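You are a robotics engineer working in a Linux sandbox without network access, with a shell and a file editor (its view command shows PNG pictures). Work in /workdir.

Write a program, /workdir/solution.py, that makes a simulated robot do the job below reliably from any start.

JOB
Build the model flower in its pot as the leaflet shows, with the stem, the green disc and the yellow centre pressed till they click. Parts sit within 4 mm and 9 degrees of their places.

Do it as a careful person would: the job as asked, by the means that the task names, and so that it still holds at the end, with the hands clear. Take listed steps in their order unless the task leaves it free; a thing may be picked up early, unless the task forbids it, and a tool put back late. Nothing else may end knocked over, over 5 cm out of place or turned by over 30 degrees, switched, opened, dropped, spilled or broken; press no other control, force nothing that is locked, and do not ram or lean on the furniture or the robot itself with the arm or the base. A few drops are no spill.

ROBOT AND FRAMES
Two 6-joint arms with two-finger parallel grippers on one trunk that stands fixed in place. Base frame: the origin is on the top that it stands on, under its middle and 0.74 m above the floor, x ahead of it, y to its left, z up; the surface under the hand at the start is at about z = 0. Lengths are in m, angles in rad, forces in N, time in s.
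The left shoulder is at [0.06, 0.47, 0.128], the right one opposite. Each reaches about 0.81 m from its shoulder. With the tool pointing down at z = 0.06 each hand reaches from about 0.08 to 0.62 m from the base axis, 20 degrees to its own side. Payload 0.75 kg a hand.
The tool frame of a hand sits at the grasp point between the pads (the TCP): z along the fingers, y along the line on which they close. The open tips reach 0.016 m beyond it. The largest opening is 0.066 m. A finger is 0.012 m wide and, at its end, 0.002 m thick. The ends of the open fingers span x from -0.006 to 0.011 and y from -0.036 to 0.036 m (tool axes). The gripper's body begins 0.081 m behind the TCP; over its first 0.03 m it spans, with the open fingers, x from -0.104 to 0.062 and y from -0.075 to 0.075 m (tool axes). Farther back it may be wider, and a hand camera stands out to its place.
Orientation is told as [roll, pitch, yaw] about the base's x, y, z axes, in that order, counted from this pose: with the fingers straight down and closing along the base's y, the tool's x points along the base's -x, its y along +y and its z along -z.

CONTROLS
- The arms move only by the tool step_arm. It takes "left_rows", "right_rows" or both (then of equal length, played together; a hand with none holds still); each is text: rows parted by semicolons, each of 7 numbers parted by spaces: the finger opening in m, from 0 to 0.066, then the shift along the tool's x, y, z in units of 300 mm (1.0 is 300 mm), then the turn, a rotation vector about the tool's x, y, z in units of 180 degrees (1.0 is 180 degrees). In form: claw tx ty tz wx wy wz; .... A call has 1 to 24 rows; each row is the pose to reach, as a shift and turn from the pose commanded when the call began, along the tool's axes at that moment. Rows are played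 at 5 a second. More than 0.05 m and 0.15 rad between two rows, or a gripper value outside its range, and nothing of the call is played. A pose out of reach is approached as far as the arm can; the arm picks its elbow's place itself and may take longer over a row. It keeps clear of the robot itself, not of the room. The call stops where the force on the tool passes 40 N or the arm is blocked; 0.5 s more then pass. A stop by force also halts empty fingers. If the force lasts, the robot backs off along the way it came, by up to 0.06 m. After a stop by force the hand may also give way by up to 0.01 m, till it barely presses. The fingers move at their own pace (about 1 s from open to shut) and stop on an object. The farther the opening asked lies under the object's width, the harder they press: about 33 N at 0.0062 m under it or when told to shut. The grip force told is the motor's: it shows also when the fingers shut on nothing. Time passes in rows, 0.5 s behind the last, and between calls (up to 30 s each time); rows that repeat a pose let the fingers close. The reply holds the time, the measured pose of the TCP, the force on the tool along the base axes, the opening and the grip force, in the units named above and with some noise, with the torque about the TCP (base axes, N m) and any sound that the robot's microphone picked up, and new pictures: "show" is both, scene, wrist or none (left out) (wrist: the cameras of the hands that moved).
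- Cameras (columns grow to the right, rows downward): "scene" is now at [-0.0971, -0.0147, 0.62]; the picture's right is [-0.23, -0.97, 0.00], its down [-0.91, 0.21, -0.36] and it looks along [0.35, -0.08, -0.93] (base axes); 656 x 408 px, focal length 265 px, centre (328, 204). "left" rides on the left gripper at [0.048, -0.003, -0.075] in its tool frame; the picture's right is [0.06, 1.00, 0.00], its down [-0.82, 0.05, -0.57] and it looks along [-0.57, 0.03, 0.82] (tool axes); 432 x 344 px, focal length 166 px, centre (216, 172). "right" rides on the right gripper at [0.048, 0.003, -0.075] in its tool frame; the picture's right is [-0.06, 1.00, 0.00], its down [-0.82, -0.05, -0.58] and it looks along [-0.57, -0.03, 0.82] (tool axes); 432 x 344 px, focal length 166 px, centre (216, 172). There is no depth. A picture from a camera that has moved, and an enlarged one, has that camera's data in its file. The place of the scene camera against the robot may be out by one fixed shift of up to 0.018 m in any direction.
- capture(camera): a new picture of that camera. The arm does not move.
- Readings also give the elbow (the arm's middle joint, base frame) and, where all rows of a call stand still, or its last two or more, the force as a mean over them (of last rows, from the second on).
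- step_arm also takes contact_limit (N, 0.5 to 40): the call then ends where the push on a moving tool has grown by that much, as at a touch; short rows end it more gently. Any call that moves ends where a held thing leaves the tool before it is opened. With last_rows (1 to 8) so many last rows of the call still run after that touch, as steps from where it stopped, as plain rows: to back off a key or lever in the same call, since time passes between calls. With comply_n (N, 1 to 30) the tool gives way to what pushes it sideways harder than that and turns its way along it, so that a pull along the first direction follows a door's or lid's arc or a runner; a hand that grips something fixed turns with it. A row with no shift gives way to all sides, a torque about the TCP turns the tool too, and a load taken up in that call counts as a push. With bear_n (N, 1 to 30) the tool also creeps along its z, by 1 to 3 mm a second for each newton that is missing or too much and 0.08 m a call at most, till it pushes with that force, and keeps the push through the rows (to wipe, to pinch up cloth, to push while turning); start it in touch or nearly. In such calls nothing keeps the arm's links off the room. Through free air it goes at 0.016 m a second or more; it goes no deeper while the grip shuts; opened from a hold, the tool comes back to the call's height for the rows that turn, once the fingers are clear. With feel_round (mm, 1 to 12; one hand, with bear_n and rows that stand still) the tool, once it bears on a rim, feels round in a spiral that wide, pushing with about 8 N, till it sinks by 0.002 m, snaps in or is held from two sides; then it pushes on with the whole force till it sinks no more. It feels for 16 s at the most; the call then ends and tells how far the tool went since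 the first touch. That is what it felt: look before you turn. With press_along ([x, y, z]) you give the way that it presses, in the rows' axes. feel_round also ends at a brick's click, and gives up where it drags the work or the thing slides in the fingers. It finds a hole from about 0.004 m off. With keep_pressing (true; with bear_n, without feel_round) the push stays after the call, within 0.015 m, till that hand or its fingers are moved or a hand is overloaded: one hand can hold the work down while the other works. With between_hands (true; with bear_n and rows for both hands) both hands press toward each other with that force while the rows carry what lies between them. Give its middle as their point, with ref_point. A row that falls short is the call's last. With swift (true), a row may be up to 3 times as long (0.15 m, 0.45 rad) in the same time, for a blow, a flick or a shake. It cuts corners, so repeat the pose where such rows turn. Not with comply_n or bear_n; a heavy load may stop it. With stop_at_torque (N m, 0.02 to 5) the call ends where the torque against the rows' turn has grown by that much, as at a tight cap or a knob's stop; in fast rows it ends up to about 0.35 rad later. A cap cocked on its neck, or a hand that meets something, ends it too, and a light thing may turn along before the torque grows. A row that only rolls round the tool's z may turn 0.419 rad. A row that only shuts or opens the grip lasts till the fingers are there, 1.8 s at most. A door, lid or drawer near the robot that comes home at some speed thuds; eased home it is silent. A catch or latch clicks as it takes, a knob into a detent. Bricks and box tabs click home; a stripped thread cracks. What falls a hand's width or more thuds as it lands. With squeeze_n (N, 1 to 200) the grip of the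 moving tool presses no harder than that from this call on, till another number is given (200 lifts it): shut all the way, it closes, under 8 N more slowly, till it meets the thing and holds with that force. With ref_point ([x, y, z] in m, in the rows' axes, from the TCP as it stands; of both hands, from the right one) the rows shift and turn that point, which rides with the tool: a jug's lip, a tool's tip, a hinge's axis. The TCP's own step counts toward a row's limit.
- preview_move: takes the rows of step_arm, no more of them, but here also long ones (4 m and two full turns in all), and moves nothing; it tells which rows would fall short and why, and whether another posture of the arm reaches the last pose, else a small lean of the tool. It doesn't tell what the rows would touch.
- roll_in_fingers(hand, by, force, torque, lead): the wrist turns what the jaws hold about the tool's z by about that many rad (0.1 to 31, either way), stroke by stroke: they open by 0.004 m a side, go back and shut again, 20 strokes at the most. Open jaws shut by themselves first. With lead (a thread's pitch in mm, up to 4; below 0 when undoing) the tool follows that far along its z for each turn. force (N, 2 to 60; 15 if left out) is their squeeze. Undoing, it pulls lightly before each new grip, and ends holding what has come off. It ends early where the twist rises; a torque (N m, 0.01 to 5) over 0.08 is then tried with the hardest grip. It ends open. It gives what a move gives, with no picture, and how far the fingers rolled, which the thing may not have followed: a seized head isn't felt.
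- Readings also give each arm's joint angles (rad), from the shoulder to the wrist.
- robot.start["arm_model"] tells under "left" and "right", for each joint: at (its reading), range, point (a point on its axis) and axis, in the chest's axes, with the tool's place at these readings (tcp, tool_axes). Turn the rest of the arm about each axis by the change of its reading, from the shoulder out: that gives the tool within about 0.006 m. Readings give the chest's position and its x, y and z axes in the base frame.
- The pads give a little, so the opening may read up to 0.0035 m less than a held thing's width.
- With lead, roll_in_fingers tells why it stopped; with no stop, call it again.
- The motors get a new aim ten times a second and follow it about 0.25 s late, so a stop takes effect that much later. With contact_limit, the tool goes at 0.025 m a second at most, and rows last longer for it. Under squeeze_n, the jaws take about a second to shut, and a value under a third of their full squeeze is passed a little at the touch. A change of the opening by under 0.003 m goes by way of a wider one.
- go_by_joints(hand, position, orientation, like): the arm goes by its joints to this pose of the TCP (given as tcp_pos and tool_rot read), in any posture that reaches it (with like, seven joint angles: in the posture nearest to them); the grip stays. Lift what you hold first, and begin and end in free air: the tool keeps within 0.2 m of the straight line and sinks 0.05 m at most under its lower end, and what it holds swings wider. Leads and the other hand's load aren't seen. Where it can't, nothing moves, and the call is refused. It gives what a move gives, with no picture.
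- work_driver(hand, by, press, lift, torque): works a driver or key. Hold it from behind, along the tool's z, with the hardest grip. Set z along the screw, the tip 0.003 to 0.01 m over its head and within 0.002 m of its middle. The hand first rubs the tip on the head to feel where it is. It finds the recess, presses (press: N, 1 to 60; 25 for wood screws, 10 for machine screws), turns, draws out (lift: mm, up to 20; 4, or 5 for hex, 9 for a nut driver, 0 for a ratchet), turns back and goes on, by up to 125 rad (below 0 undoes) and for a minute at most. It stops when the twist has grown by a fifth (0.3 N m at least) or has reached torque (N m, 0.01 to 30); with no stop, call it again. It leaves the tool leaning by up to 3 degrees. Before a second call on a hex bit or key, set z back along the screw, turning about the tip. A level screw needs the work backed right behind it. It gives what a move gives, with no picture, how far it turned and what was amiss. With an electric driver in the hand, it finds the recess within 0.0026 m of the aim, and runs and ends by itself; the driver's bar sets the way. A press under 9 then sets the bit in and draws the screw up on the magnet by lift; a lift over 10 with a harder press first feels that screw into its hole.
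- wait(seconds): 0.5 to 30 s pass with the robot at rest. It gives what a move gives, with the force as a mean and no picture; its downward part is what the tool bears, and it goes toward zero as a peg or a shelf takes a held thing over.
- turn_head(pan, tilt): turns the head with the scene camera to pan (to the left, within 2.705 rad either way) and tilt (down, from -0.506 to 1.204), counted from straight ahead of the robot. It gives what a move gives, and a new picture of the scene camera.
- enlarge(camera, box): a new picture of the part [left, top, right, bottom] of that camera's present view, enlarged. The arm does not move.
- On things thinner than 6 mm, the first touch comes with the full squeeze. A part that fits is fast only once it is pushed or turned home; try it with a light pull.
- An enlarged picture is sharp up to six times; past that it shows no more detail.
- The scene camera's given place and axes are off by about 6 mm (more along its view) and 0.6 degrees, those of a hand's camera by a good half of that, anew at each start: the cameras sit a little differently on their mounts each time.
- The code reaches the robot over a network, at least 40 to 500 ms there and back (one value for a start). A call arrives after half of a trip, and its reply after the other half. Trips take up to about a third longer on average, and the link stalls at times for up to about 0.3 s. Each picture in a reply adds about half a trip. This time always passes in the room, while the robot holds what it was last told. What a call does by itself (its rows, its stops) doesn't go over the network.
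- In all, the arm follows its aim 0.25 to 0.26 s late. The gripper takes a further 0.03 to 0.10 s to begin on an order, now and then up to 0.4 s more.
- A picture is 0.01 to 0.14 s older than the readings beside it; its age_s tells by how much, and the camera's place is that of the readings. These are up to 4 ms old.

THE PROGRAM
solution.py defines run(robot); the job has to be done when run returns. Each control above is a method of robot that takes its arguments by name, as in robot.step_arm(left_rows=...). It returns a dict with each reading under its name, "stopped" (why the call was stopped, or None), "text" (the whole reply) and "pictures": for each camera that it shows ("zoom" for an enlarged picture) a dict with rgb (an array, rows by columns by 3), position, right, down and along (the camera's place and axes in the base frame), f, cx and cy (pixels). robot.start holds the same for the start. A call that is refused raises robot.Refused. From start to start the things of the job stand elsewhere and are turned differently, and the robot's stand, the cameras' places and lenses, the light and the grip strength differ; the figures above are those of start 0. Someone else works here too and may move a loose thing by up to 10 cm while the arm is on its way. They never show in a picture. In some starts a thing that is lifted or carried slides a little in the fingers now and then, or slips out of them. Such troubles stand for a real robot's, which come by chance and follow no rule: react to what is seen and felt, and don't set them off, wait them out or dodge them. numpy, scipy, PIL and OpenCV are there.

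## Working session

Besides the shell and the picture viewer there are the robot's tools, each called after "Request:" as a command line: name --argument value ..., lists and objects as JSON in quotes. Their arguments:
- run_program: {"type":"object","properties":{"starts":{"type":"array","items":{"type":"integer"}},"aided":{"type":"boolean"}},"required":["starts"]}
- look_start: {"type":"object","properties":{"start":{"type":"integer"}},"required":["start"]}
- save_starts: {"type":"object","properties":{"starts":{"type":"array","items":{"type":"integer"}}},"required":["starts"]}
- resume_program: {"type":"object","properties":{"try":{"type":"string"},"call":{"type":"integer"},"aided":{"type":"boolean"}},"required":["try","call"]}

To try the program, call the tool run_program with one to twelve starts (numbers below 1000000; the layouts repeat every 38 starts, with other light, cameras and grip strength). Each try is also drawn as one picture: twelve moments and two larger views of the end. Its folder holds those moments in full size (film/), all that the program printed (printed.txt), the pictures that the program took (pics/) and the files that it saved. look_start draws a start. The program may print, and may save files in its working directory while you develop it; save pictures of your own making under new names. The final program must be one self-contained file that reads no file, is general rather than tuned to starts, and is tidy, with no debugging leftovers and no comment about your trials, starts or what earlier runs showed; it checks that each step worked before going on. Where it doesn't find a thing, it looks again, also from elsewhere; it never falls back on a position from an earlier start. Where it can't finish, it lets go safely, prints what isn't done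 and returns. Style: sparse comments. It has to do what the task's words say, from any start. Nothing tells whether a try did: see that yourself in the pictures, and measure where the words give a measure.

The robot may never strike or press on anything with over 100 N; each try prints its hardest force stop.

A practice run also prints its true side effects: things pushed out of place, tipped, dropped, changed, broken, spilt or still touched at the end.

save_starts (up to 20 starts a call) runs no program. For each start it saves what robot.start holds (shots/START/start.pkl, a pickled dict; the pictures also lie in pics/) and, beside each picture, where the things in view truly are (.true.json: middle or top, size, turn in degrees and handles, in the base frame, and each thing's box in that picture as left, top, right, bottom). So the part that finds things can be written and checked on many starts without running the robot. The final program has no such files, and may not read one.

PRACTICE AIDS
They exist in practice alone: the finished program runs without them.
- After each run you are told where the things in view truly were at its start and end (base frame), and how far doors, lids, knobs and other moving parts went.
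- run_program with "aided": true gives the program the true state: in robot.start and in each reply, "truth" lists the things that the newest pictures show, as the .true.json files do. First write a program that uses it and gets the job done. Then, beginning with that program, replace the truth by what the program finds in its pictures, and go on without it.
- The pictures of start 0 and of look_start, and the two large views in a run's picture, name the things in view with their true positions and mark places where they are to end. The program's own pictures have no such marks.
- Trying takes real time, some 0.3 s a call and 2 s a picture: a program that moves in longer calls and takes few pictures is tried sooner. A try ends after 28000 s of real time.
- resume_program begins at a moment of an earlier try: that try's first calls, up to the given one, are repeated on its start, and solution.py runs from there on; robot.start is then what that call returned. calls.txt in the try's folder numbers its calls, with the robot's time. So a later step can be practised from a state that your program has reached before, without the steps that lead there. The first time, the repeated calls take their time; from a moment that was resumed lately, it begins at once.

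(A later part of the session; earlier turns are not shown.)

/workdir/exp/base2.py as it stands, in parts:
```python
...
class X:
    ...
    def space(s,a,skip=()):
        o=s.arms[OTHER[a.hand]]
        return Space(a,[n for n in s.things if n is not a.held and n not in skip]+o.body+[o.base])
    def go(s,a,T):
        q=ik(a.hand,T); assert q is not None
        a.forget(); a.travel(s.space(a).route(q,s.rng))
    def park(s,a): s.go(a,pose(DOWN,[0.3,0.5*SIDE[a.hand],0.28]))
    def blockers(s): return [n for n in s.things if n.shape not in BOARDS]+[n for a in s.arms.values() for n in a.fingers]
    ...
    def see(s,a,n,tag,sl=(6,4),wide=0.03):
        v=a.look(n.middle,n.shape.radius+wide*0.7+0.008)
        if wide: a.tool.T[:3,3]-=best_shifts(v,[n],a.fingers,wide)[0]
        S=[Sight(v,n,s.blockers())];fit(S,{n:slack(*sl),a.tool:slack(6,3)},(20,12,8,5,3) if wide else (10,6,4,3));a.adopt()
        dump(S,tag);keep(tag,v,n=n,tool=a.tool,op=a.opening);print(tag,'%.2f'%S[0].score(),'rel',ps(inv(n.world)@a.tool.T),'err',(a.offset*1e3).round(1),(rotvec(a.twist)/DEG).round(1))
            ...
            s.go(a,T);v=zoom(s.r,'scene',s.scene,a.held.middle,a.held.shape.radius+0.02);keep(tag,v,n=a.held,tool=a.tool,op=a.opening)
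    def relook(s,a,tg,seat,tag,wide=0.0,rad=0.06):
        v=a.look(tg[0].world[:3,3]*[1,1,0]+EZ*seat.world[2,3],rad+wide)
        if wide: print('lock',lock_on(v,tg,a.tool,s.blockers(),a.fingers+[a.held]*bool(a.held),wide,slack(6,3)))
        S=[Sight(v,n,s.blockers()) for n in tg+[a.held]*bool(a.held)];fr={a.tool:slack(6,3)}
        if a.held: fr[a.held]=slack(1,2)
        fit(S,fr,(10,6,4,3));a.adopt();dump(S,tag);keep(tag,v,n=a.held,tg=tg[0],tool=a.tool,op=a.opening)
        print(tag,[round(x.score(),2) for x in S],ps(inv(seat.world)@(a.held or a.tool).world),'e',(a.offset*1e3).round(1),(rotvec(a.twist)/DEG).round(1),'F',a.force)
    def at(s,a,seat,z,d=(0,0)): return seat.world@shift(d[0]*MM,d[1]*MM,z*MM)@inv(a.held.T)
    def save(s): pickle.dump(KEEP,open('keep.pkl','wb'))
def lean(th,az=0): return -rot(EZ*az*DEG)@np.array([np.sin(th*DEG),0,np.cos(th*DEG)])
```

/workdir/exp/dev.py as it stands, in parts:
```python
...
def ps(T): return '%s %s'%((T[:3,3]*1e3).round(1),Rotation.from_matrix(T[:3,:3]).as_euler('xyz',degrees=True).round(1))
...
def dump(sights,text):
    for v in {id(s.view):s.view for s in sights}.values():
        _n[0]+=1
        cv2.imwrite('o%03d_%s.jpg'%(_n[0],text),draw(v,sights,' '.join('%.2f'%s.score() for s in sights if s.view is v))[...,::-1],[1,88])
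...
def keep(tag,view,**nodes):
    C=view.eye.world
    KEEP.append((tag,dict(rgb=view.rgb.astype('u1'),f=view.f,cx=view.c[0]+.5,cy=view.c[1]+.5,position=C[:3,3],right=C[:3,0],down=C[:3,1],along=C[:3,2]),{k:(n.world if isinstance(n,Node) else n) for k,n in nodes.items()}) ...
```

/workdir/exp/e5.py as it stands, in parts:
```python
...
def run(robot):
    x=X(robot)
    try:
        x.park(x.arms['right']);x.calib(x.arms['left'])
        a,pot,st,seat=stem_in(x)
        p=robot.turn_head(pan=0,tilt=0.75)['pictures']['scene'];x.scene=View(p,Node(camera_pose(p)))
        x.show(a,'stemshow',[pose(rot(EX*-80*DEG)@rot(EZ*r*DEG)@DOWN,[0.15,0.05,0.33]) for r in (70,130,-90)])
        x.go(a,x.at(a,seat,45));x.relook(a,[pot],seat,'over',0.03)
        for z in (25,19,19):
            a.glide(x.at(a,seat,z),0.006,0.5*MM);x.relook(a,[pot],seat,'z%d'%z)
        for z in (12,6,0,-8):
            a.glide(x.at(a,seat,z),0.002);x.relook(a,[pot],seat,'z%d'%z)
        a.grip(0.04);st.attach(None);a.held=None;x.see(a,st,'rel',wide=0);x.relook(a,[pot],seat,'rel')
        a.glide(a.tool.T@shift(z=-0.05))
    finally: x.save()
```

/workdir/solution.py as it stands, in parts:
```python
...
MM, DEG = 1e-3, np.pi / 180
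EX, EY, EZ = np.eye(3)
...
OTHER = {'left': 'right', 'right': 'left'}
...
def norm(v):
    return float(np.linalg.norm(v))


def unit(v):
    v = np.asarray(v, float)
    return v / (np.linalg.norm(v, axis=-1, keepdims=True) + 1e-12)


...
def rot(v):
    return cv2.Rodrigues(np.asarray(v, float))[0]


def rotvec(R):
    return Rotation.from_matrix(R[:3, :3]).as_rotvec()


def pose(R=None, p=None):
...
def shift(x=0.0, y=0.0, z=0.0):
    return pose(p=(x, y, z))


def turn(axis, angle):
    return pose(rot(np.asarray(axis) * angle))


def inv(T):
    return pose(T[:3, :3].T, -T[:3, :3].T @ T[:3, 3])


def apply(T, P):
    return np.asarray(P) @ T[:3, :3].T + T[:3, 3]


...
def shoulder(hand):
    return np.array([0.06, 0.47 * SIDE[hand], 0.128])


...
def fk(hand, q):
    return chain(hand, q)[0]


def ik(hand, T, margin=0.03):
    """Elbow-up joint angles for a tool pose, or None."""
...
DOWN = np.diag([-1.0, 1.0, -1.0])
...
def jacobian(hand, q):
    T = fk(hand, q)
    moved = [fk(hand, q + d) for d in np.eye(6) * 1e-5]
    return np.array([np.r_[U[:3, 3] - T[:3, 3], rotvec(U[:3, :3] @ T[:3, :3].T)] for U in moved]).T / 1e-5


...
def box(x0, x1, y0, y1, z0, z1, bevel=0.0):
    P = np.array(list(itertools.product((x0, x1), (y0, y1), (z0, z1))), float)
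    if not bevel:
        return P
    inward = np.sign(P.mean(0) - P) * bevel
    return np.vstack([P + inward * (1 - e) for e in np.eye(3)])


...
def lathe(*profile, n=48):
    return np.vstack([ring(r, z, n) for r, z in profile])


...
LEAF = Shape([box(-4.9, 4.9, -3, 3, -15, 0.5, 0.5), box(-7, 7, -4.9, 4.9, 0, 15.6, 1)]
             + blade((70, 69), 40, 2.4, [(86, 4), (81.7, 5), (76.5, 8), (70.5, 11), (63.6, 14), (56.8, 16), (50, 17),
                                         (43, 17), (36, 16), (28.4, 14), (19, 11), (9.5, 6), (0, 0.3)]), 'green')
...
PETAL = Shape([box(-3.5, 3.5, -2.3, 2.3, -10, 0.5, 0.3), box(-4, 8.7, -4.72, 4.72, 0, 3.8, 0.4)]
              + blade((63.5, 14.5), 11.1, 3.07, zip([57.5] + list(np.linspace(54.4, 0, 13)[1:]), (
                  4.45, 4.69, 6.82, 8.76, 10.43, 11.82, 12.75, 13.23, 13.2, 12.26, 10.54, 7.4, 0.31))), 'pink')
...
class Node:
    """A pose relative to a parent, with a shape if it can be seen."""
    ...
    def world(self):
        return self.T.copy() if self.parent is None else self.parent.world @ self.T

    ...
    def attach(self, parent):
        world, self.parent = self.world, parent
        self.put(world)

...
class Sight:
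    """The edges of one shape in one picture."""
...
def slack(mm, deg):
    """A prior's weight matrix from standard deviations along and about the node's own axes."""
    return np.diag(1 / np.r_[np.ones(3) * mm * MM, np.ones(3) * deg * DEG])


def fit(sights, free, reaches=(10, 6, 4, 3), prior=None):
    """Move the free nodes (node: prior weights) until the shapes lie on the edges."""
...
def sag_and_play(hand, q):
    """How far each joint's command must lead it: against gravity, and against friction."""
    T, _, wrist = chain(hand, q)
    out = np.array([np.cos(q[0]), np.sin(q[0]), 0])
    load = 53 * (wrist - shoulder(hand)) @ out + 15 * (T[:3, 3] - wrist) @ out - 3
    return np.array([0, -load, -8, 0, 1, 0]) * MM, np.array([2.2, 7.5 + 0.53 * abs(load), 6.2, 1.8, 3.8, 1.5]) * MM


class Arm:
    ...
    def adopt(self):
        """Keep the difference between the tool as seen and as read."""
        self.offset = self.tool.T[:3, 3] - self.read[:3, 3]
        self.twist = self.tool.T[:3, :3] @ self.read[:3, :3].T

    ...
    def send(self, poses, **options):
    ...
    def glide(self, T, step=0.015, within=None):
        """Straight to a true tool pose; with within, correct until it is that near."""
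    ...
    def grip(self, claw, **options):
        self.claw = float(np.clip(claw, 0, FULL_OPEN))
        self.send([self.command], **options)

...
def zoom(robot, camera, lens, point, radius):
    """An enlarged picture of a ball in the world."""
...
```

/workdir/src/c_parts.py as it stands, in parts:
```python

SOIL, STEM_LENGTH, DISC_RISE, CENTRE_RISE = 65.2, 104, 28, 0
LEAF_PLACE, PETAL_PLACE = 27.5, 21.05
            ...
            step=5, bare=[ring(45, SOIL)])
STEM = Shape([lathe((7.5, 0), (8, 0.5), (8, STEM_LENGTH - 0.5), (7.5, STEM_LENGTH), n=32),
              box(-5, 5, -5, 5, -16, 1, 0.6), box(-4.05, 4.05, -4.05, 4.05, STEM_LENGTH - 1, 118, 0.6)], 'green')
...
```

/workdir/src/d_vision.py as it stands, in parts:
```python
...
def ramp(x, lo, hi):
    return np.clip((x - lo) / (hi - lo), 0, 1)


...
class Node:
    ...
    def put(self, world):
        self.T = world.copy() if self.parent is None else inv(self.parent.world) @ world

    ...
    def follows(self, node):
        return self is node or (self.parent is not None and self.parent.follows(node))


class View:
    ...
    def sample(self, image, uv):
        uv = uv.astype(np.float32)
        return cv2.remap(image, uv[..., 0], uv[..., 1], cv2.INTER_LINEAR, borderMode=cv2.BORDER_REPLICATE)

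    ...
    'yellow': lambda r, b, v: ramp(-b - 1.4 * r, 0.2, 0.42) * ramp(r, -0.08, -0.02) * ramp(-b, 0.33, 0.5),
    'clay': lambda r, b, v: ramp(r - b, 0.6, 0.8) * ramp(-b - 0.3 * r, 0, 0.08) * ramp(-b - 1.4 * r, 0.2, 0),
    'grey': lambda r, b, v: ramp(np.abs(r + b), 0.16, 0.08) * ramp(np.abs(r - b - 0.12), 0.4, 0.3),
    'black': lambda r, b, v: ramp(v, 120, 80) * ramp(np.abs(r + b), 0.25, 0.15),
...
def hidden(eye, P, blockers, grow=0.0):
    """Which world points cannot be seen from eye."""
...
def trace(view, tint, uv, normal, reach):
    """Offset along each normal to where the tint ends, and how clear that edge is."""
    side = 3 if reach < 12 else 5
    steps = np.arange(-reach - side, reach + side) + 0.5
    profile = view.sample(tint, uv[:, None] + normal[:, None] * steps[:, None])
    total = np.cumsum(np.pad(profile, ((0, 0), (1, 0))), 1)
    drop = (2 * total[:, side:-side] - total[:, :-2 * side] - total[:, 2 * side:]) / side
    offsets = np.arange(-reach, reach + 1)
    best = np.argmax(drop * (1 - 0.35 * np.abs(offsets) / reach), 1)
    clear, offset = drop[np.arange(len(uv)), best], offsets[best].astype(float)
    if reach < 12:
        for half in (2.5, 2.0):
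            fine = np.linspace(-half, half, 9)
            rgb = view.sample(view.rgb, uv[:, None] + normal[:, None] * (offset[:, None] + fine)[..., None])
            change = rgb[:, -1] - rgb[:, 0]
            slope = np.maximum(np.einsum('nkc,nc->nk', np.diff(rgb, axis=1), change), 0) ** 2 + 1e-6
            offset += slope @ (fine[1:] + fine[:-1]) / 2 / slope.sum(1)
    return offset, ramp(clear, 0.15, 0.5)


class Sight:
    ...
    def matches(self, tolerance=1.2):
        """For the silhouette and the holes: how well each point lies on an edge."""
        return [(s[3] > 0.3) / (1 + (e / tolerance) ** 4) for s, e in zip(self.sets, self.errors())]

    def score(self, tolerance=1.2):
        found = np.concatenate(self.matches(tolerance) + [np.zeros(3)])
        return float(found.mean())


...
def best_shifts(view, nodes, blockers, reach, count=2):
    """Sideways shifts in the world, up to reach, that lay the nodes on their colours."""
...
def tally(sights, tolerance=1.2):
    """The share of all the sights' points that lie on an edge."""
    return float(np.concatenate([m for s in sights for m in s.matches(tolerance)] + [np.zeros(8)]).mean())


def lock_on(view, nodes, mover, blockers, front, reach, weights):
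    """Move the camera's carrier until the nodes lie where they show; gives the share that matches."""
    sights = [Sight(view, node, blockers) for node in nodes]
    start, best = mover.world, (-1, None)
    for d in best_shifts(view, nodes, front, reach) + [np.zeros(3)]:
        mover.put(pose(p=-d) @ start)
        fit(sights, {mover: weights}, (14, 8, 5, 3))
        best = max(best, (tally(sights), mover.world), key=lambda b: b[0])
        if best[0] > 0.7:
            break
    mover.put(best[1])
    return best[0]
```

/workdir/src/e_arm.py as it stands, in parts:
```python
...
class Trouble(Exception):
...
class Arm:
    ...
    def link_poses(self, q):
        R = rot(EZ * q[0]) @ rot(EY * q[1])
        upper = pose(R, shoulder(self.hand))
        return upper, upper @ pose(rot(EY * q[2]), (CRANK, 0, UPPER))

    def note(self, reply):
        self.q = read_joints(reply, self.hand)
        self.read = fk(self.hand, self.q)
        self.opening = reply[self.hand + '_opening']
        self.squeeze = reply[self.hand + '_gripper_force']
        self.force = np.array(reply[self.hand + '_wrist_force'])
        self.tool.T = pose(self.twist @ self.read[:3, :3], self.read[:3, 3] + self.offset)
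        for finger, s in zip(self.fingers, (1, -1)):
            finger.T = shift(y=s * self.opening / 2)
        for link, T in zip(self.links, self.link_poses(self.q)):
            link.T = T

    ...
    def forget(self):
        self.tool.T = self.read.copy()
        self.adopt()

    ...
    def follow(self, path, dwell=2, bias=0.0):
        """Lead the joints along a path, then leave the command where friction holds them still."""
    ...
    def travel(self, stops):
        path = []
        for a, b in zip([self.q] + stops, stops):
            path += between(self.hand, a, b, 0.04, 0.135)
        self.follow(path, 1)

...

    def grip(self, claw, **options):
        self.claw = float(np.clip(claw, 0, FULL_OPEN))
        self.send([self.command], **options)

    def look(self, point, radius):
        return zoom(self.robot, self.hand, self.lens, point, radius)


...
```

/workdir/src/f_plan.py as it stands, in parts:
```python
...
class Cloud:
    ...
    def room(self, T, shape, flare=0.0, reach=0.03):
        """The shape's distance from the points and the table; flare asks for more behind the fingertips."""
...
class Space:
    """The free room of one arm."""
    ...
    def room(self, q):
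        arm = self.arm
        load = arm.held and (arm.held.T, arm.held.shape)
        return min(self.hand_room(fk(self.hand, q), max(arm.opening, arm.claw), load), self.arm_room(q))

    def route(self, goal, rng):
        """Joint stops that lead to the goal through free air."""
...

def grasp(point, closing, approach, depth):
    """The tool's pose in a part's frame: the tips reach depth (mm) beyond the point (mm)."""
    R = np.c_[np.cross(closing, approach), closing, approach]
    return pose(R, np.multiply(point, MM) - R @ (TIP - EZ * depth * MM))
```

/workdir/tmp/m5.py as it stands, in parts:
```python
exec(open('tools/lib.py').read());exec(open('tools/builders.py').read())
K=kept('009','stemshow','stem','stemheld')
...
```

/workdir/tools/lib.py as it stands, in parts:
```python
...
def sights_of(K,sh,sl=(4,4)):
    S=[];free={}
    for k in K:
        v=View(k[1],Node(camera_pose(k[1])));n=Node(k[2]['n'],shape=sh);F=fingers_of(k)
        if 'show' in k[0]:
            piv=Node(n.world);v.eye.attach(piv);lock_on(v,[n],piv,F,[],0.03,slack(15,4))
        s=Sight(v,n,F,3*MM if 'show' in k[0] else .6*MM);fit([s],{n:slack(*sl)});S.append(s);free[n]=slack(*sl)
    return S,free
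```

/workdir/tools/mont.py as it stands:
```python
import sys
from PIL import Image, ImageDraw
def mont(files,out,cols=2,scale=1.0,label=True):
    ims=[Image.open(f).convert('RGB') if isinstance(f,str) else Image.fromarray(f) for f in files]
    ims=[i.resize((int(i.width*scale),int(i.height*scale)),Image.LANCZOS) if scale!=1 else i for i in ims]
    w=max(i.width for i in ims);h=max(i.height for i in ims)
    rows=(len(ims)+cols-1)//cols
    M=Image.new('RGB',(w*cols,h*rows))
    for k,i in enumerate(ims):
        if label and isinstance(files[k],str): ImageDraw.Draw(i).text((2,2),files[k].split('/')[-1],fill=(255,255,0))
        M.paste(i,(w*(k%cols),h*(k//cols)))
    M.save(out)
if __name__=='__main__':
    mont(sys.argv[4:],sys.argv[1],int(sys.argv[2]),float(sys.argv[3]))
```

View /workdir/tmp/a.png

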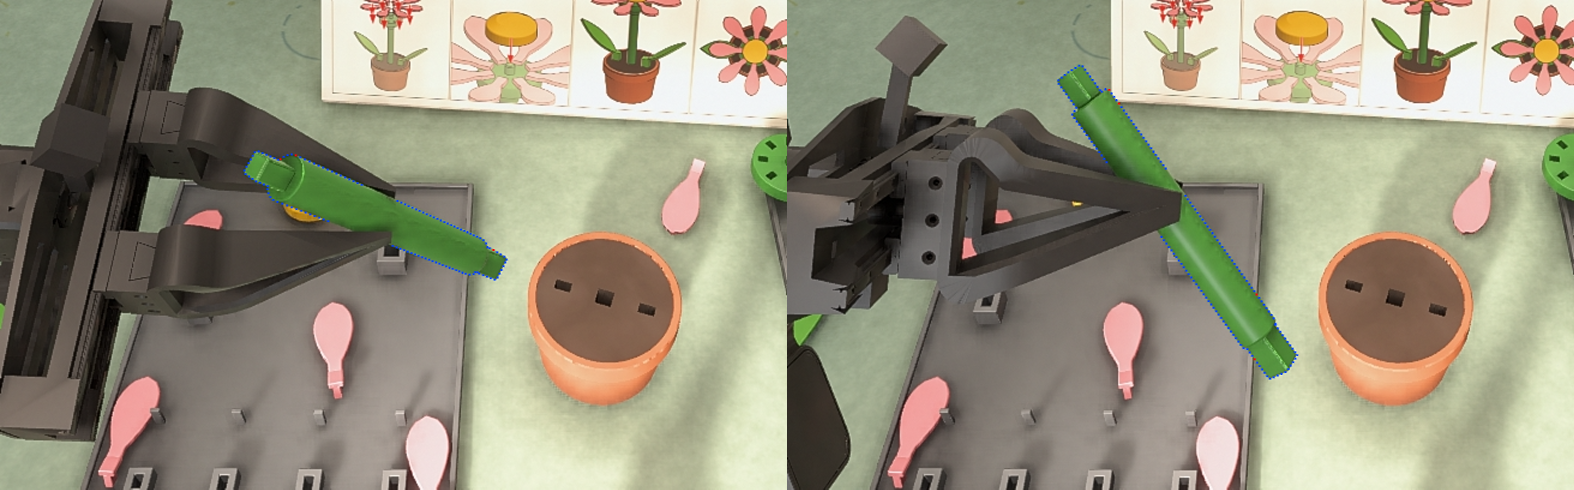

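```bash
cd /workdir && python - <<'E'
s=open('src/c_parts.py').read()
s=s.replace("65.2, 104, 28, 0","65.6, 106, 28, 0")
s=s.replace("lathe((7.5, 0), (8, 0.5), (8, STEM_LENGTH - 0.5), (7.5, STEM_LENGTH), n=32)","lathe((7.2, 0), (7.8, 0.8), (7.9, STEM_LENGTH - 0.7), (7.3, STEM_LENGTH), n=32)").replace("4.05","4")
open('src/c_parts.py','w').write(s)
s=open('exp/base2.py').read()
s=s.replace('''        fit(S,fr,(10,6,4,3));a.adopt();dump(S,tag);keep(tag,v,n=a.held''','''        fit(S,fr,(10,6,4,3))
        if two and a.held:
            print('   own',ps(inv(seat.world)@a.held.world))
            v2=zoom(s.r,'scene',s.scene,seat.world[:3,3]+EZ*0.01,rad+0.01);piv=Node(pose(p=seat.world[:3,3]));v2.eye=Node(inv(piv.T)@s.scene.eye.world,piv)
            B=s.blockers()+[a.tool];lock_on(v2,tg+[a.held],piv,B,a.body,0.03,slack(15,1))
            S+=[Sight(v2,n,B,1.5*MM) for n in tg+[a.held]];fr[piv]=slack(15,1);fit(S,fr,(6,4,3,3));s.scene.eye.T=v2.eye.world
            keep(tag+'2',v2,n=a.held,tg=tg[0],tool=a.tool,op=a.opening)
        a.adopt();dump(S,tag);keep(tag,v,n=a.held''').replace("rad=0.06):","rad=0.06,two=False):")
open('exp/base2.py','w').write(s)
s=open('exp/e5.py').read()
i=s.index("        p=robot.turn_head")
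s=s[:i]+'''        x.go(a,x.at(a,seat,40)@shift(0.05,0,-0.02));x.relook(a,[pot],seat,'over',0.03)
        for z in (25,19,19):
            a.glide(x.at(a,seat,z),0.006,0.5*MM);x.relook(a,[pot],seat,'z%d'%z,two=True)
        for z in (12,6,0,-8):
            a.glide(x.at(a,seat,z),0.002);x.relook(a,[pot],seat,'z%d'%z,two=True)
        a.grip(0.04);st.attach(None);a.held=None;x.see(a,st,'rel',wide=0);x.relook(a,[pot],seat,'rel')
        a.glide(a.tool.T@shift(z=-0.05))
    finally: x.save()
'''
open('exp/e5.py','w').write(s)
E
cat src/*.py exp/dev.py exp/base2.py exp/e5.py > solution.py
```

```text
(no output)
```

Request:
run_program --starts '[7]' --aided true

```text
start 7: the program crashed; ended at 87 s after 49 calls; force stops 0; side effects: daisy stem is still touched; picture: runs/010_start7/film.png
truly, at the start (base frame, m): weighted flower pot middle [0.288, -0.042, 0.033], turned -107.0 degrees; model petal middle [0.361, 0.259, 0.009], turned -25.0 degrees; model petal middle [0.226, 0.263, 0.009], turned -4.0 degrees; model petal middle [0.282, 0.139, 0.009], turned 12.0 degrees; model petal middle [0.201, 0.069, 0.009], turned 7.0 degrees; model petal middle [0.411, -0.116, 0.003], turned 155.0 degrees; model petal middle [0.129, -0.19, 0.003], turned 34.0 degrees; model petal middle [0.362, -0.287, 0.009], turned 45.0 degrees; model petal middle [0.295, -0.378, 0.009], turned -39.0 degrees; model leaf middle [0.337, 0.368, 0.005], turned -177.0 degrees; model leaf middle [0.446, -0.505, 0.005], turned -69.0 degrees; model stem middle [0.35, 0.106, 0.075], turned -90.0 degrees; slotted blossom disc middle [0.422, -0.195, 0.025], turned -99.0 degrees; yellow flower centre middle [0.405, 0.174, 0.017], turned 64.0 degrees; stem parts board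 middle [0.29, 0.166, 0.012], turned -90.0 degrees; blossom parts board middle [0.33, -0.295, 0.012], turned -90.0 degrees
truly, at the end (base frame, m): weighted flower pot middle [0.288, -0.042, 0.033], turned -107.0 degrees; model petal middle [0.362, 0.259, 0.009], turned -25.0 degrees; model petal middle [0.227, 0.262, 0.009], turned -4.0 degrees; model petal middle [0.282, 0.139, 0.009], turned 11.0 degrees; model petal middle [0.201, 0.069, 0.009], turned 7.0 degrees; model petal middle [0.411, -0.116, 0.003], turned 155.0 degrees; model petal middle [0.129, -0.19, 0.003], turned 34.0 degrees; model petal middle [0.362, -0.287, 0.009], turned 45.0 degrees; model petal middle [0.295, -0.378, 0.009], turned -39.0 degrees; model leaf middle [0.337, 0.368, 0.005], turned -177.0 degrees; model leaf middle [0.446, -0.505, 0.005], turned -69.0 degrees; model stem middle [0.28, -0.042, 0.132], turned 162.0 degrees; slotted blossom disc middle [0.422, -0.195, 0.025], turned -99.0 degrees; yellow flower centre middle [0.405, 0.173, 0.017], turned 64.0 degrees; stem parts board middle [0.29, 0.166, 0.012], turned -91.0 degrees; blossom parts board middle [0.33, -0.295, 0.012], turned -90.0 degrees
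mount [ 48.1  -4.7 -79.6] [-35.   -0.1  86.6] [0.95, 0.92]
room 0.006710620830062881 12
stem 0.88 rel [ 25.9 -53.9 109.4] [179.4 -48.2 121.9] err [-4.8  6.2 -2.8] [-0.2  1.9  0.8]
stem 0.86 rel [ 13.9 -20.9  85.3] [178.3 -49.4 121.7] err [-3.1  7.5 -4. ] [-0.4  2.2  1.1]
stem 0.87 rel [ 5.8 -8.9 67.7] [179.3 -50.  121.1] err [-2.9  7.8 -4.2] [-0.5  2.1  1.5]
want [ 5.6 -9.6 65.4] [180. -50. 120.]
opening 0.0143 27.2
stem held 0.85 [ 5.4 -9.3 67.9] [178.4 -50.  121.7] 0.0143
stem held 0.82 [ 5.3 -8.6 67.5] [177.8 -50.2 121.6] 0.0143
lock 0.5398196398314773
over [0.56, 0.85] [-10.1  15.7 103.5] [1.6 0.5 1.8] e [-0.2  0.2  1.1] [-0.4  0.2  2. ] F [ 0.6 -0.1 -1.4]
   own [-3.4 -2.4 30.8] [-2.6  0.1  0.6]
z25 [0.64, 0.71, 0.71, 0.78] [-3.  -5.1 33.5] [2.1 0.8 0.6] e [4.5 6.4 6.1] [-2.3  0.4  2.8] F [-2.3  3.6 -2.3]
   own [-3.1  0.7 20.3] [-1.6 -1.7 -0.2]
z19 [0.71, 0.82, 0.71, 0.74] [-3.  -0.4 21.4] [ 0.6 -1.8 -0.9] e [8.4 6.3 2.8] [-2.1  2.9  2.7] F [-2.1  4.  -4.6]
   own [-1.   1.2 23.4] [-0.4 -1.   0.3]
z19 [0.65, 0.9, 0.73, 0.71] [-0.4  0.8 23.2] [0.4 0.3 0.4] e [8.6 6.2 2.6] [-2.   2.9  2.6] F [-0.2  0.  -1.8]
   own [-2.7  1.8 21.9] [-0.9 -1.4 -0.2]
z12 [0.79, 0.84, 0.71, 0.81] [-2.7  0.9 22.3] [ 1.1 -1.5  0. ] e [12.5  5.7  2.5] [-1.9  5.6  2.6] F [-4.2  6.  -4. ]
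   own [-3.2  0.9 13.5] [-0.5 -3.7 -0.3]
z6 [0.83, 0.9, 0.67, 0.76] [-3.1  0.5 12.4] [ 1.3 -4.1 -0.1] e [19.9  5.4 -0.1] [-1.2 10.6  2.5] F [ 0.1 -1.1 -3.9]
   own [-4.1  0.5 12.6] [-1.2 -2.4 -0.2]
z0 [0.7, 0.85, 0.64, 0.43] [-4.2 -0.2  9.8] [ 0.9 -4.2 -0.1] e [27.3  4.6 -0.8] [ 0.  15.7  2.4] F [ 2.  -1.6 -2. ]
Traceback (most recent call last):
  File "solution.py", line 969, in run
    a.glide(x.at(a,seat,z),0.002);x.relook(a,[pot],seat,'z%d'%z,two=True)
    ~~~~~~~^^^^^^^^^^^^^^^^^^^^^^
  File "solution.py", line 718, in glide
    path = self.line(T, step)
  File "solution.py", line 711, in line
    raise Trouble('%s arm cannot reach' % self.hand)
<run_path>.Trouble: left arm cannot reach
```

```bash
cd /workdir && rm -f tmp/a.png; R=runs/010_start7; python tools/mont.py tmp/a.png 3 1.0 $R/o006* $R/o007* $R/o008* $R/o011* $R/o015* $R/o016*
```

```text
(no output)
```

View /workdir/tmp/a.png

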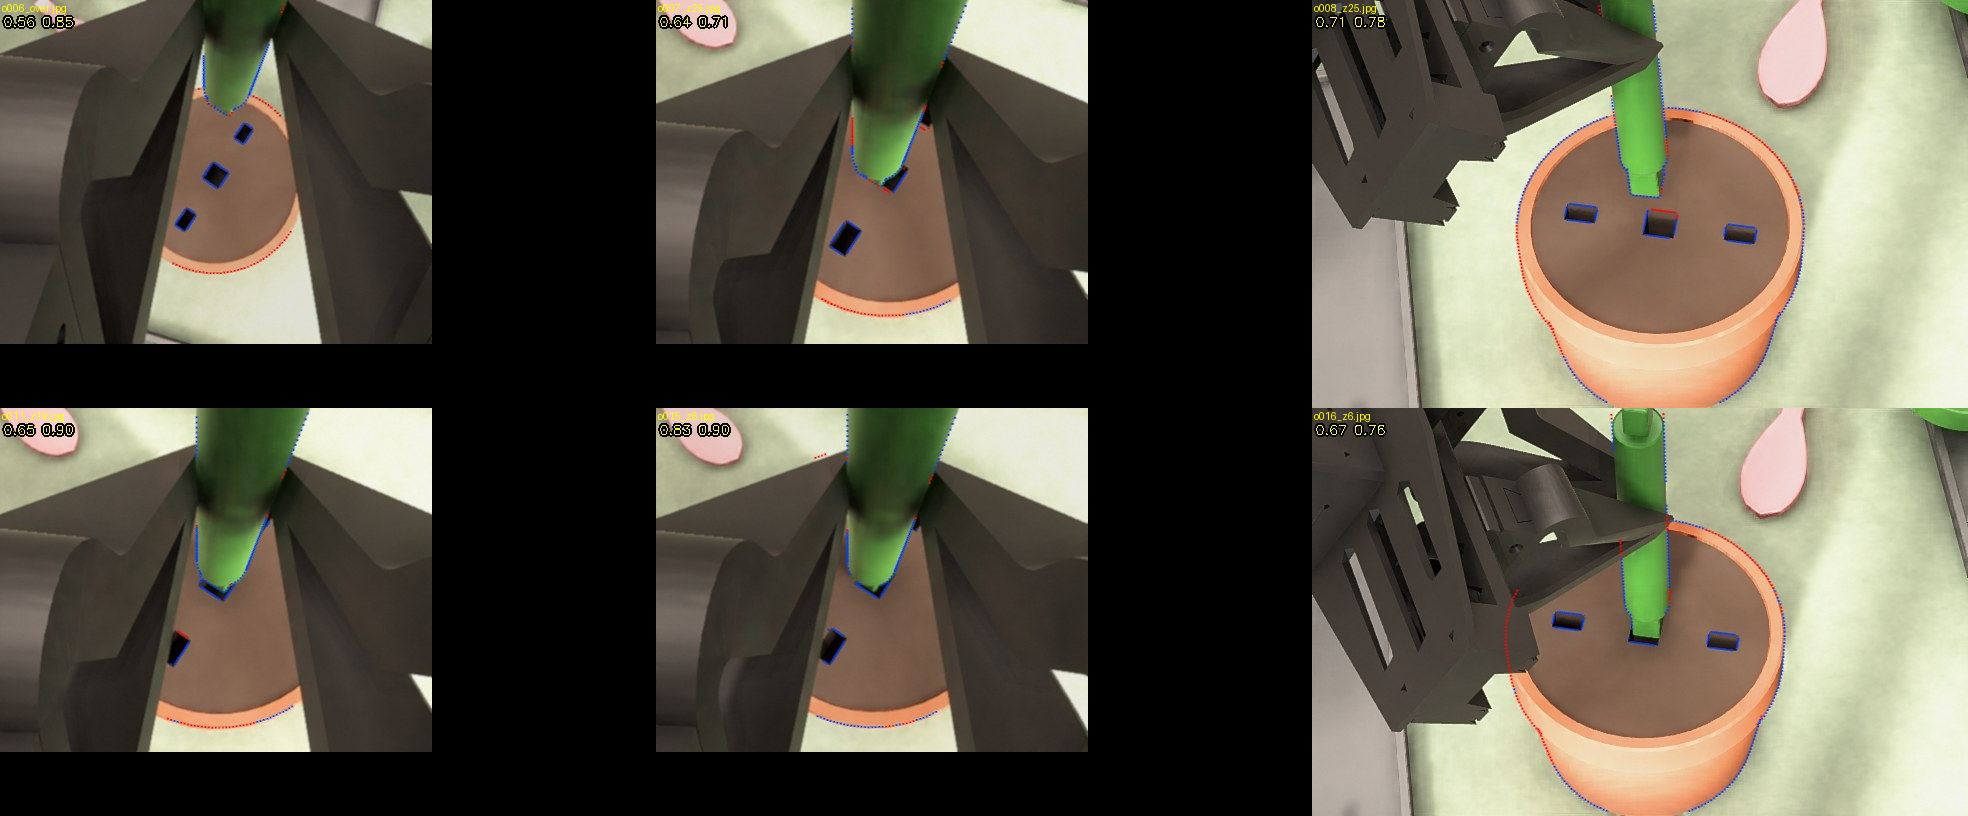

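```bash
cd /workdir && python - <<'E'
s=open('src/d_vision.py').read()
s=s.replace("""    'clay': lambda r, b, v: ramp(r - b, 0.6, 0.8) * ramp(-b - 0.3 * r, 0, 0.08) * ramp(-b - 1.4 * r, 0.2, 0),
""","""    'clay': lambda r, b, v: ramp(r - b, 0.6 - 0.33 * ramp(v, 200, 248), 0.8 - 0.4 * ramp(v, 200, 248))
    * ramp(-b - 0.3 * r, 0, 0.08) * ramp(-b - 1.4 * r, 0.2, 0.05),
""")
s=s.replace('''    profile = view.sample(tint, uv[:, None] + normal[:, None] * steps[:, None])
    total = np.cumsum(np.pad(profile, ((0, 0), (1, 0))), 1)
    drop = (2 * total[:, side:-side] - total[:, :-2 * side] - total[:, 2 * side:]) / side
''','''    across = uv[:, None] + normal[:, None] * steps[:, None]
    total = np.cumsum(np.pad(view.sample(tint, across), ((0, 0), (1, 0))), 1)
    within = (total[:, side:-side] - total[:, :-2 * side]) / side
    drop = within - (total[:, 2 * side:] - total[:, side:-side]) / side
    if reach < 7:
        rgb = np.log(view.sample(view.rgb, across) + 20)
        contrast = np.linalg.norm(rgb[:, 1:-4] + rgb[:, 2:-3] - rgb[:, 3:-2] - rgb[:, 4:-1], axis=2)
        drop += (0.15 + 0.3 * within) * contrast / (contrast + 0.25)
''')
i=s.index('def lock_on')
s=s[:i]+'''def lock_on(views, nodes, mover, blockers, front, reach, weights):
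    """Move what carries the nodes, or the camera, until they lie where they show; gives the share that matches."""
    sights = [Sight(view, node, blockers) for view in views for node in nodes]
    sideways = sum(np.eye(3) - np.outer(v.eye.world[:3, 2], v.eye.world[:3, 2]) for v in views)
    spread = np.linalg.inv(sideways + 0.02 * np.eye(3)) * (1 if nodes[0].follows(mover) else -1)
    shifts = [spread @ sum(ds) for ds in itertools.product(*[best_shifts(v, nodes, front, reach) for v in views])]
    start, best = mover.world, (-1, None)
    for d in shifts[:1] + [np.zeros(3)] + shifts[1:]:
        mover.put(pose(p=d) @ start)
        fit(sights, {mover: weights}, (14, 8, 5, 3))
        best = max(best, (tally(sights), mover.world), key=lambda b: b[0])
        if best[0] > 0.7:
            break
    mover.put(best[1])
    return best[0]
'''
open('src/d_vision.py','w').write(s)
s=open('src/e_arm.py').read()
s=s.replace('''    def note(self, reply):''','''    def ghost(self, q, opening):
        """The arm's shapes at other joint angles."""
        T = fk(self.hand, q)
        poses = T, T @ shift(y=opening / 2), T @ shift(y=-opening / 2), *self.link_poses(q)
        return [Node(at, shape=node.shape) for at, node in zip(poses, self.body)]

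    def note(self, reply):''')
s=s.replace('''    def grip(self, claw''','''    def nudge(self, point, move, step=0.0015):
        """Shift a point that rides with the tool by the shoulder and wrist alone, which is the finest."""
        J = jacobian(self.hand, self.q)[:, [1, 3, 4]]
        J = J[:3] + np.cross(J[3:].T, point - self.tool.T[:3, 3]).T
        if not move[2]:
            J[:, 0], J[2] = 0, 0
        change = np.zeros(6)
        change[[1, 3, 4]] = np.linalg.solve(J.T @ J + 1e-4 * np.eye(3), J.T @ move)
        n = int(norm(move) / step) + 1
        self.follow([self.q + change * (i + 1) / n for i in range(n)], 3)

    def grip(self, claw''')
open('src/e_arm.py','w').write(s)
s=open('src/f_plan.py').read()
s=s.replace('''

def grasp(''','''
    def lookout(self, marks, blockers, elevation, avoid):
        """Joint angles from which the hand's camera sees the marks, at an angle to the eye at avoid."""
        arm, focus = self.arm, marks.mean(0)
        home = shoulder(self.hand) - focus
        options = []
        for swing, rise, distance in itertools.product(range(-60, 61, 20), (0, -10, 12), (0.19, 0.25)):
            a, e = np.arctan2(home[1], home[0]) + swing * DEG, (elevation + rise) * DEG
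            out = np.array([np.cos(a) * np.cos(e), np.sin(a) * np.cos(e), np.sin(e)])
            right = np.array([-np.sin(a), np.cos(a), 0])
            C = pose(np.c_[right, np.cross(right, out), -out], focus + distance * out)
            cost = (12 * hidden(C[:3, 3], marks, blockers, MM).mean() + 3 * (out @ unit(avoid - focus)) ** 2
                    + abs(rise) / 15 + 10 * distance)
            for roll, dip in itertools.product((0, 50, -50, 100, -100), (24, -5)):
                q = ik(self.hand, C @ turn(EZ, roll * DEG) @ turn(EX, -dip * DEG) @ inv(arm.eye.T), 0.08)
                if q is not None:
                    options.append((cost + 0.4 * norm(q - arm.q), q))
        for _, q in sorted(options, key=lambda o: o[0]):
            if self.room(q) > 0.022:
                return q
        raise Trouble('no place for the %s hand to watch from' % self.hand)


def grasp(''')
open('src/f_plan.py','w').write(s)
s=open('tools/lib.py').read().replace("lock_on(v,","lock_on([v],");open('tools/lib.py','w').write(s)
s=open('exp/base2.py').read()
i=s.index("    def relook");j=s.index("    def at(")
s=s[:i]+'''    def post(s,a,seat,G,hover,el):
        o=s.arms[OTHER[a.hand]]
        gh=[a.ghost(ik(a.hand,seat.world@shift(z=z*MM)@G,0),max(a.opening,0.01)) for z in (hover,0,hover+25)]
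        sp=Space(o,[n for n in s.things if n is not a.held]+sum(gh,[]))
        q=sp.lookout(apply(seat.world,box(-4,4,-4,4,2,8)*MM),gh[0]+[n for n in s.things if n is not a.held and n.shape in(LEAF,PETAL)],el,s.scene.eye.world[:3,3])
        o.forget();o.travel(s.space(o).route(q,s.rng))
    def watch(s,a,tg,seat,tag,first=False,rad=0.06):
        o=s.arms[OTHER[a.hand]];P=seat.world[:3,3]+EZ*(0.01+0.02*first);rad+=0.03*first;H=[a.held]*bool(a.held)
        vo,vs,va=o.look(P,rad),zoom(s.r,'scene',s.scene,P,rad),a.look(P,rad)
        piv=Node(pose(p=P));s.scene.eye.attach(piv);B=s.blockers()+[a.tool]+a.links
        if first:
            print('lock',lock_on([vo],tg,o.tool,B,o.fingers+a.fingers+H,0.03,slack(10,3)),lock_on([vs],tg,piv,B,a.body+H,0.03,slack(15,1)),H and lock_on([vo,vs],H,a.tool,B,a.fingers,0.02,slack(6,3)))
            a.adopt();o.adopt()
        S=[Sight(v,n,[b for b in B if v.eye.parent is not b]) for v in (vo,vs,va) for n in tg+H]
        fr={o.tool:slack(3,1),piv:slack(3,0.3),a.tool:slack(3,1.5)}
        if H: fr[a.held]=slack(1,2)
        fit(S,fr,(10,6,4,3));s.scene.eye.attach(None);a.adopt();o.adopt()
        dump(S,tag)
        for v in (vo,vs,va): keep(tag,v,n=a.held,tg=tg[0],tool=a.tool,op=a.opening)
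        print(tag,' '.join('%.2f'%x.score() for x in S),ps(inv(seat.world)@(a.held or a.tool).world),'e',(a.offset*1e3).round(1),(rotvec(a.twist)/DEG).round(1),'F',a.force)
    def trim(s,a,seat,L):
        for _ in range(4):
            p=apply(a.held.world,[0,0,-L*MM]);e=(seat.world[:3,3]-p)*[1,1,0];print('   trim',(e[:2]*1e3).round(2),end='')
            if norm(e)<0.2*MM: break
            a.nudge(p,e)
        print()
    def down(s,a,seat,L,z):
        p=apply(a.held.world,[0,0,-L*MM]);a.nudge(p,seat.world[:3,3]+EZ*z*MM-p);print('   down',((apply(a.held.world,[0,0,-L*MM])-seat.world[:3,3])*1e3).round(2))
'''+s[j:]
open('exp/base2.py','w').write(s)
s=open('exp/e5.py').read()
i=s.index("        x.go(a,x.at(a,seat,40)")
s=s[:i]+'''        x.go(a,x.at(a,seat,40));x.post(a,seat,inv(st.T),18,28);x.watch(a,[pot],seat,'over',True)
        for z in (23,19):
            a.glide(x.at(a,seat,z),0.006,1*MM);x.watch(a,[pot],seat,'z%d'%z)
        x.trim(a,seat,16);x.watch(a,[pot],seat,'tr');x.trim(a,seat,16);x.down(a,seat,16,-5);x.watch(a,[pot],seat,'dn')
        for z in (4,-5,-20):
            a.glide(x.at(a,seat,z),0.002);x.watch(a,[pot],seat,'z%d'%z)
        a.glide(a.tool.T);a.grip(0.04);st.attach(None);a.held=None
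        a.glide(a.tool.T@shift(z=-0.05))
    finally: x.save()
'''
open('exp/e5.py','w').write(s)
E
cat src/*.py exp/dev.py exp/base2.py exp/e5.py > solution.py
```

```text
(no output)
```

Request:
run_program --starts '[7]' --aided true

```text
start 7: the program ran to its end; ended at 115 s after 68 calls; force stops 0; side effects: none; picture: runs/011_start7/film.png
truly, at the start (base frame, m): weighted flower pot middle [0.288, -0.042, 0.033], turned -107.0 degrees; model petal middle [0.361, 0.259, 0.009], turned -25.0 degrees; model petal middle [0.226, 0.263, 0.009], turned -4.0 degrees; model petal middle [0.282, 0.139, 0.009], turned 12.0 degrees; model petal middle [0.201, 0.069, 0.009], turned 7.0 degrees; model petal middle [0.411, -0.116, 0.003], turned 155.0 degrees; model petal middle [0.129, -0.19, 0.003], turned 34.0 degrees; model petal middle [0.362, -0.287, 0.009], turned 45.0 degrees; model petal middle [0.295, -0.378, 0.009], turned -39.0 degrees; model leaf middle [0.337, 0.368, 0.005], turned -177.0 degrees; model leaf middle [0.446, -0.505, 0.005], turned -69.0 degrees; model stem middle [0.35, 0.106, 0.075], turned -90.0 degrees; slotted blossom disc middle [0.422, -0.195, 0.025], turned -99.0 degrees; yellow flower centre middle [0.405, 0.174, 0.017], turned 64.0 degrees; stem parts board middle [0.29, 0.166, 0.012], turned -90.0 degrees; blossom parts board middle [0.33, -0.295, 0.012], turned -90.0 degrees
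truly, at the end (base frame, m): weighted flower pot middle [0.288, -0.042, 0.033], turned -107.0 degrees; model petal middle [0.361, 0.259, 0.009], turned -25.0 degrees; model petal middle [0.226, 0.263, 0.009], turned -4.0 degrees; model petal middle [0.282, 0.139, 0.009], turned 12.0 degrees; model petal middle [0.201, 0.069, 0.009], turned 7.0 degrees; model petal middle [0.411, -0.116, 0.003], turned 155.0 degrees; model petal middle [0.129, -0.19, 0.003], turned 34.0 degrees; model petal middle [0.362, -0.287, 0.009], turned 45.0 degrees; model petal middle [0.295, -0.378, 0.009], turned -39.0 degrees; model leaf middle [0.337, 0.368, 0.005], turned -177.0 degrees; model leaf middle [0.446, -0.505, 0.005], turned -69.0 degrees; model stem middle [0.296, -0.049, 0.133], turned 164.0 degrees; slotted blossom disc middle [0.422, -0.195, 0.025], turned -99.0 degrees; yellow flower centre middle [0.405, 0.174, 0.017], turned 64.0 degrees; model flower leaflet middle [0.591, -0.033, 0.133], turned -94.0 degrees; blossom parts board middle [0.33, -0.295, 0.012], turned -90.0 degrees
mount [ 48.1  -4.7 -79.6] [-35.   -0.1  86.6] [0.96, 0.92]
room 0.006710620830062881 12
stem 0.87 rel [ 25.2 -54.2 109.8] [179.2 -48.3 121.8] err [-5.4  6.  -2.9] [-0.1  1.7  0.7]
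stem 0.84 rel [ 13.7 -20.2  86.2] [178.2 -49.6 122.3] err [-3.4  7.1 -4.1] [-0.4  2.   1.2]
stem 0.87 rel [ 5.2 -8.7 68.9] [178.9 -50.  121.6] err [-3.   7.8 -4.1] [-0.5  2.   1.8]
want [ 5.6 -9.6 65.4] [180. -50. 120.]
opening 0.0143 27.3
stem held 0.84 [ 5.  -8.5 68.8] [179.  -50.  121.4] 0.0143
stem held 0.78 [ 4.4 -8.1 74.5] [179.6 -48.7 118.4] 0.0143
lock 0.8430708557900206 0.9156225484605742 0.739774152225165
over 0.86 0.69 0.93 0.78 0.81 0.76 [-4.  -2.6 54.9] [ 4.1 -1.1  1.6] e [7.2 6.2 4.4] [-2.2  2.3  1.8] F [ 3.4 -4.   2.2]
z23 0.88 0.71 0.92 0.75 0.76 0.84 [-0.6  0.3 26.5] [-0.1  1.2  1.1] e [5.9 6.2 4. ] [-2.6  1.7  2.6] F [-3.4  4.9 -3.9]
z19 0.87 0.75 0.93 0.75 0.80 0.87 [-1.6  1.4 25.1] [0.4 0.7 0.2] e [5.9 6.  3.1] [-2.6  1.6  2.6] F [-1.2 -1.  -0.9]
   trim [-1.29  1.97]   trim [-0.79  0.2 ]   trim [-0.53  0.1 ]   trim [-0.14 -0.  ]
tr 0.87 0.75 0.93 0.78 0.80 0.82 [-0.   0.3 27. ] [-0.2  0.6 -0.3] e [5.9 5.9 3.1] [-2.7  1.6  2.6] F [-1.2  1.7 -8. ]
   trim [-0.13  0.26]   trim [-0.83 -0.17]   trim [-0.98 -0.1 ]   trim [-0.73 -0.41]
   down [ 2.15 -1.18  5.06]
dn 0.88 0.74 0.92 0.73 0.85 0.87 [-2.   0.8 20.8] [-0.9  0.3  0.2] e [5.6 5.8 2.3] [-2.7  1.7  2.5] F [ 0.3  0.5 -1.8]
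z4 0.86 0.70 0.92 0.75 0.85 0.83 [-3.5  1.5 15.3] [0.5 0.9 0. ] e [6.6 6.3 1.4] [-2.6  1.8  2.5] F [ 2.4 -6.4  1.7]
z-5 0.86 0.66 0.92 0.77 0.88 0.81 [-4.9  3.3 15.3] [0.8 1.4 0.3] e [6.5 6.6 1. ] [-2.7  1.6  2.2] F [ 1.  -3.4  2.7]
z-20 0.86 0.68 0.92 0.73 0.86 0.79 [-7.9  4.  15. ] [1.  1.3 1.5] e [7.6 7.1 0.8] [-2.6  1.5  2.5] F [-1.4  2.3  8.2]
```

```bash
cd /workdir && cat > exp/e6.py <<'E'
def run(robot):
    x=X(robot);L=[]
    x.park(x.arms['right']);a=x.arms['left'];h='left'
    x.go(a,pose(rot(EX*-0.3)@DOWN,[0.27,0.02,0.2]))
    q0=a.q+sag_and_play(h,a.q)[0]
    def to(tag,c,n=1):
        a.send([fk(h,c)]*n);L.append((tag,x.t,c.copy(),a.q.copy(),a.force.copy(),np.array(x.last['left_moment'])))
    for j,st,n in ((4,1,14),(3,0.7,12),(0,0.7,12),(2,2,12),(1,4,14)):
        c=q0.copy()
        for s in [1]*n+[-1]*2*n+[1]*n:
            c[j]+=s*st*1e-3;to(j,c)
    for d in (60,-60,60):
        c=q0.copy();c[1]+=d*1e-3
        for k in range(6): to('step',c)
    for d in (0,):
        for k in range(6): to('step',q0)
    pickle.dump(L,open('id.pkl','wb'))
E
cat src/*.py exp/dev.py exp/base2.py exp/e6.py > solution.py
```

```text
(no output)
```

Request:
run_program --starts '[7]' --aided true

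```text
start 7: the program ran to its end; ended at 322 s after 282 calls; force stops 0; side effects: none; picture: runs/012_start7/film.png
truly, at the start (base frame, m): weighted flower pot middle [0.288, -0.042, 0.033], turned -107.0 degrees; model petal middle [0.361, 0.259, 0.009], turned -25.0 degrees; model petal middle [0.226, 0.263, 0.009], turned -4.0 degrees; model petal middle [0.282, 0.139, 0.009], turned 12.0 degrees; model petal middle [0.201, 0.069, 0.009], turned 7.0 degrees; model petal middle [0.411, -0.116, 0.003], turned 155.0 degrees; model petal middle [0.129, -0.19, 0.003], turned 34.0 degrees; model petal middle [0.362, -0.287, 0.009], turned 45.0 degrees; model petal middle [0.295, -0.378, 0.009], turned -39.0 degrees; model leaf middle [0.337, 0.368, 0.005], turned -177.0 degrees; model leaf middle [0.446, -0.505, 0.005], turned -69.0 degrees; model stem middle [0.35, 0.106, 0.075], turned -90.0 degrees; slotted blossom disc middle [0.422, -0.195, 0.025], turned -99.0 degrees; yellow flower centre middle [0.405, 0.174, 0.017], turned 64.0 degrees; stem parts board middle [0.29, 0.166, 0.012], turned -90.0 degrees; blossom parts board middle [0.33, -0.295, 0.012], turned -90.0 degrees
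truly, at the end (base frame, m): weighted flower pot middle [0.288, -0.042, 0.033], turned -107.0 degrees; model petal middle [0.361, 0.259, 0.009], turned -25.0 degrees; model petal middle [0.226, 0.263, 0.009], turned -4.0 degrees; model petal middle [0.282, 0.139, 0.009], turned 12.0 degrees; model petal middle [0.201, 0.069, 0.009], turned 7.0 degrees; model petal middle [0.411, -0.116, 0.003], turned 155.0 degrees; model petal middle [0.129, -0.19, 0.003], turned 34.0 degrees; model petal middle [0.362, -0.287, 0.009], turned 45.0 degrees; model petal middle [0.295, -0.378, 0.009], turned -39.0 degrees; model leaf middle [0.337, 0.368, 0.005], turned -177.0 degrees; model leaf middle [0.446, -0.505, 0.005], turned -69.0 degrees; model stem middle [0.35, 0.106, 0.075], turned -90.0 degrees; slotted blossom disc middle [0.422, -0.195, 0.025], turned -99.0 degrees; yellow flower centre middle [0.405, 0.174, 0.017], turned 64.0 degrees; stem parts board middle [0.29, 0.166, 0.012], turned -90.0 degrees; model flower leaflet middle [0.591, -0.033, 0.133], turned -94.0 degrees
```

```bash
cd /workdir && cat > tmp/m6.py <<'E'
exec(open('tools/lib.py').read())
L=pickle.load(open('runs/012_start7/id.pkl','rb'))
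im=np.full((700,1500,3),255,'u1');col=[(255,0,0),(0,150,0),(0,0,255),(200,120,0),(160,0,160),(0,160,160)]
for k,tag in enumerate((4,3,0,2,1,'step')):
    l=[e for e in L if e[0]==tag];C=np.array([e[2] for e in l])*1e3;Q=np.array([e[3] for e in l])*1e3;j=1 if tag=='step' else tag
    x0,y0=k%3*500+10,k//3*350+175;c=C[:,j]-C[:,j].mean();s=160/np.abs(c).max();X=x0+np.arange(len(l))*480/len(l)
    cv2.polylines(im,[np.c_[X,y0-c*s].astype('i4')],False,(0,0,0))
    for i in range(6):
        P=np.c_[X,y0-(Q[:,i]-Q[:,i].mean())*s].astype('i4');cv2.polylines(im,[P],False,col[i])
        if i==j:
            for p in P: cv2.circle(im,tuple(p.tolist()),2,col[i],-1)
    cv2.putText(im,'j%s amp %.0f c %.1f'%(tag,np.abs(c).max(),(C-Q)[:,j].mean()),(x0+200,y0-155),0,0.5,(0,0,0))
    if tag in(1,'step'): print((C-Q)[:,1].round(0).astype(int).tolist())
print(np.diff([e[1] for e in L]).mean())
save('tmp/a.png',im)
E
rm -f tmp/a.png; python tmp/m6.py
```

```text
[3, 7, 10, 12, 16, 13, 15, 10, 12, 16, 10, 14, 11, 12, 8, 4, -1, -5, -9, -13, -16, -20, -23, -27, -27, -31, -28, -31, -25, -28, -28, -24, -27, -27, -30, -24, -28, -29, -26, -25, -28, -27, -22, -17, -13, -9, -5, 0, 4, 7, 11, 13, 12, 12, 15, 10]
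[14, 13, 12, 12, 12, 12, -24, -23, -22, -22, -21, -20, 13, 13, 13, 12, 12, 12, -28, -26, -26, -25, -25, -24]
1.1275985663082437
```

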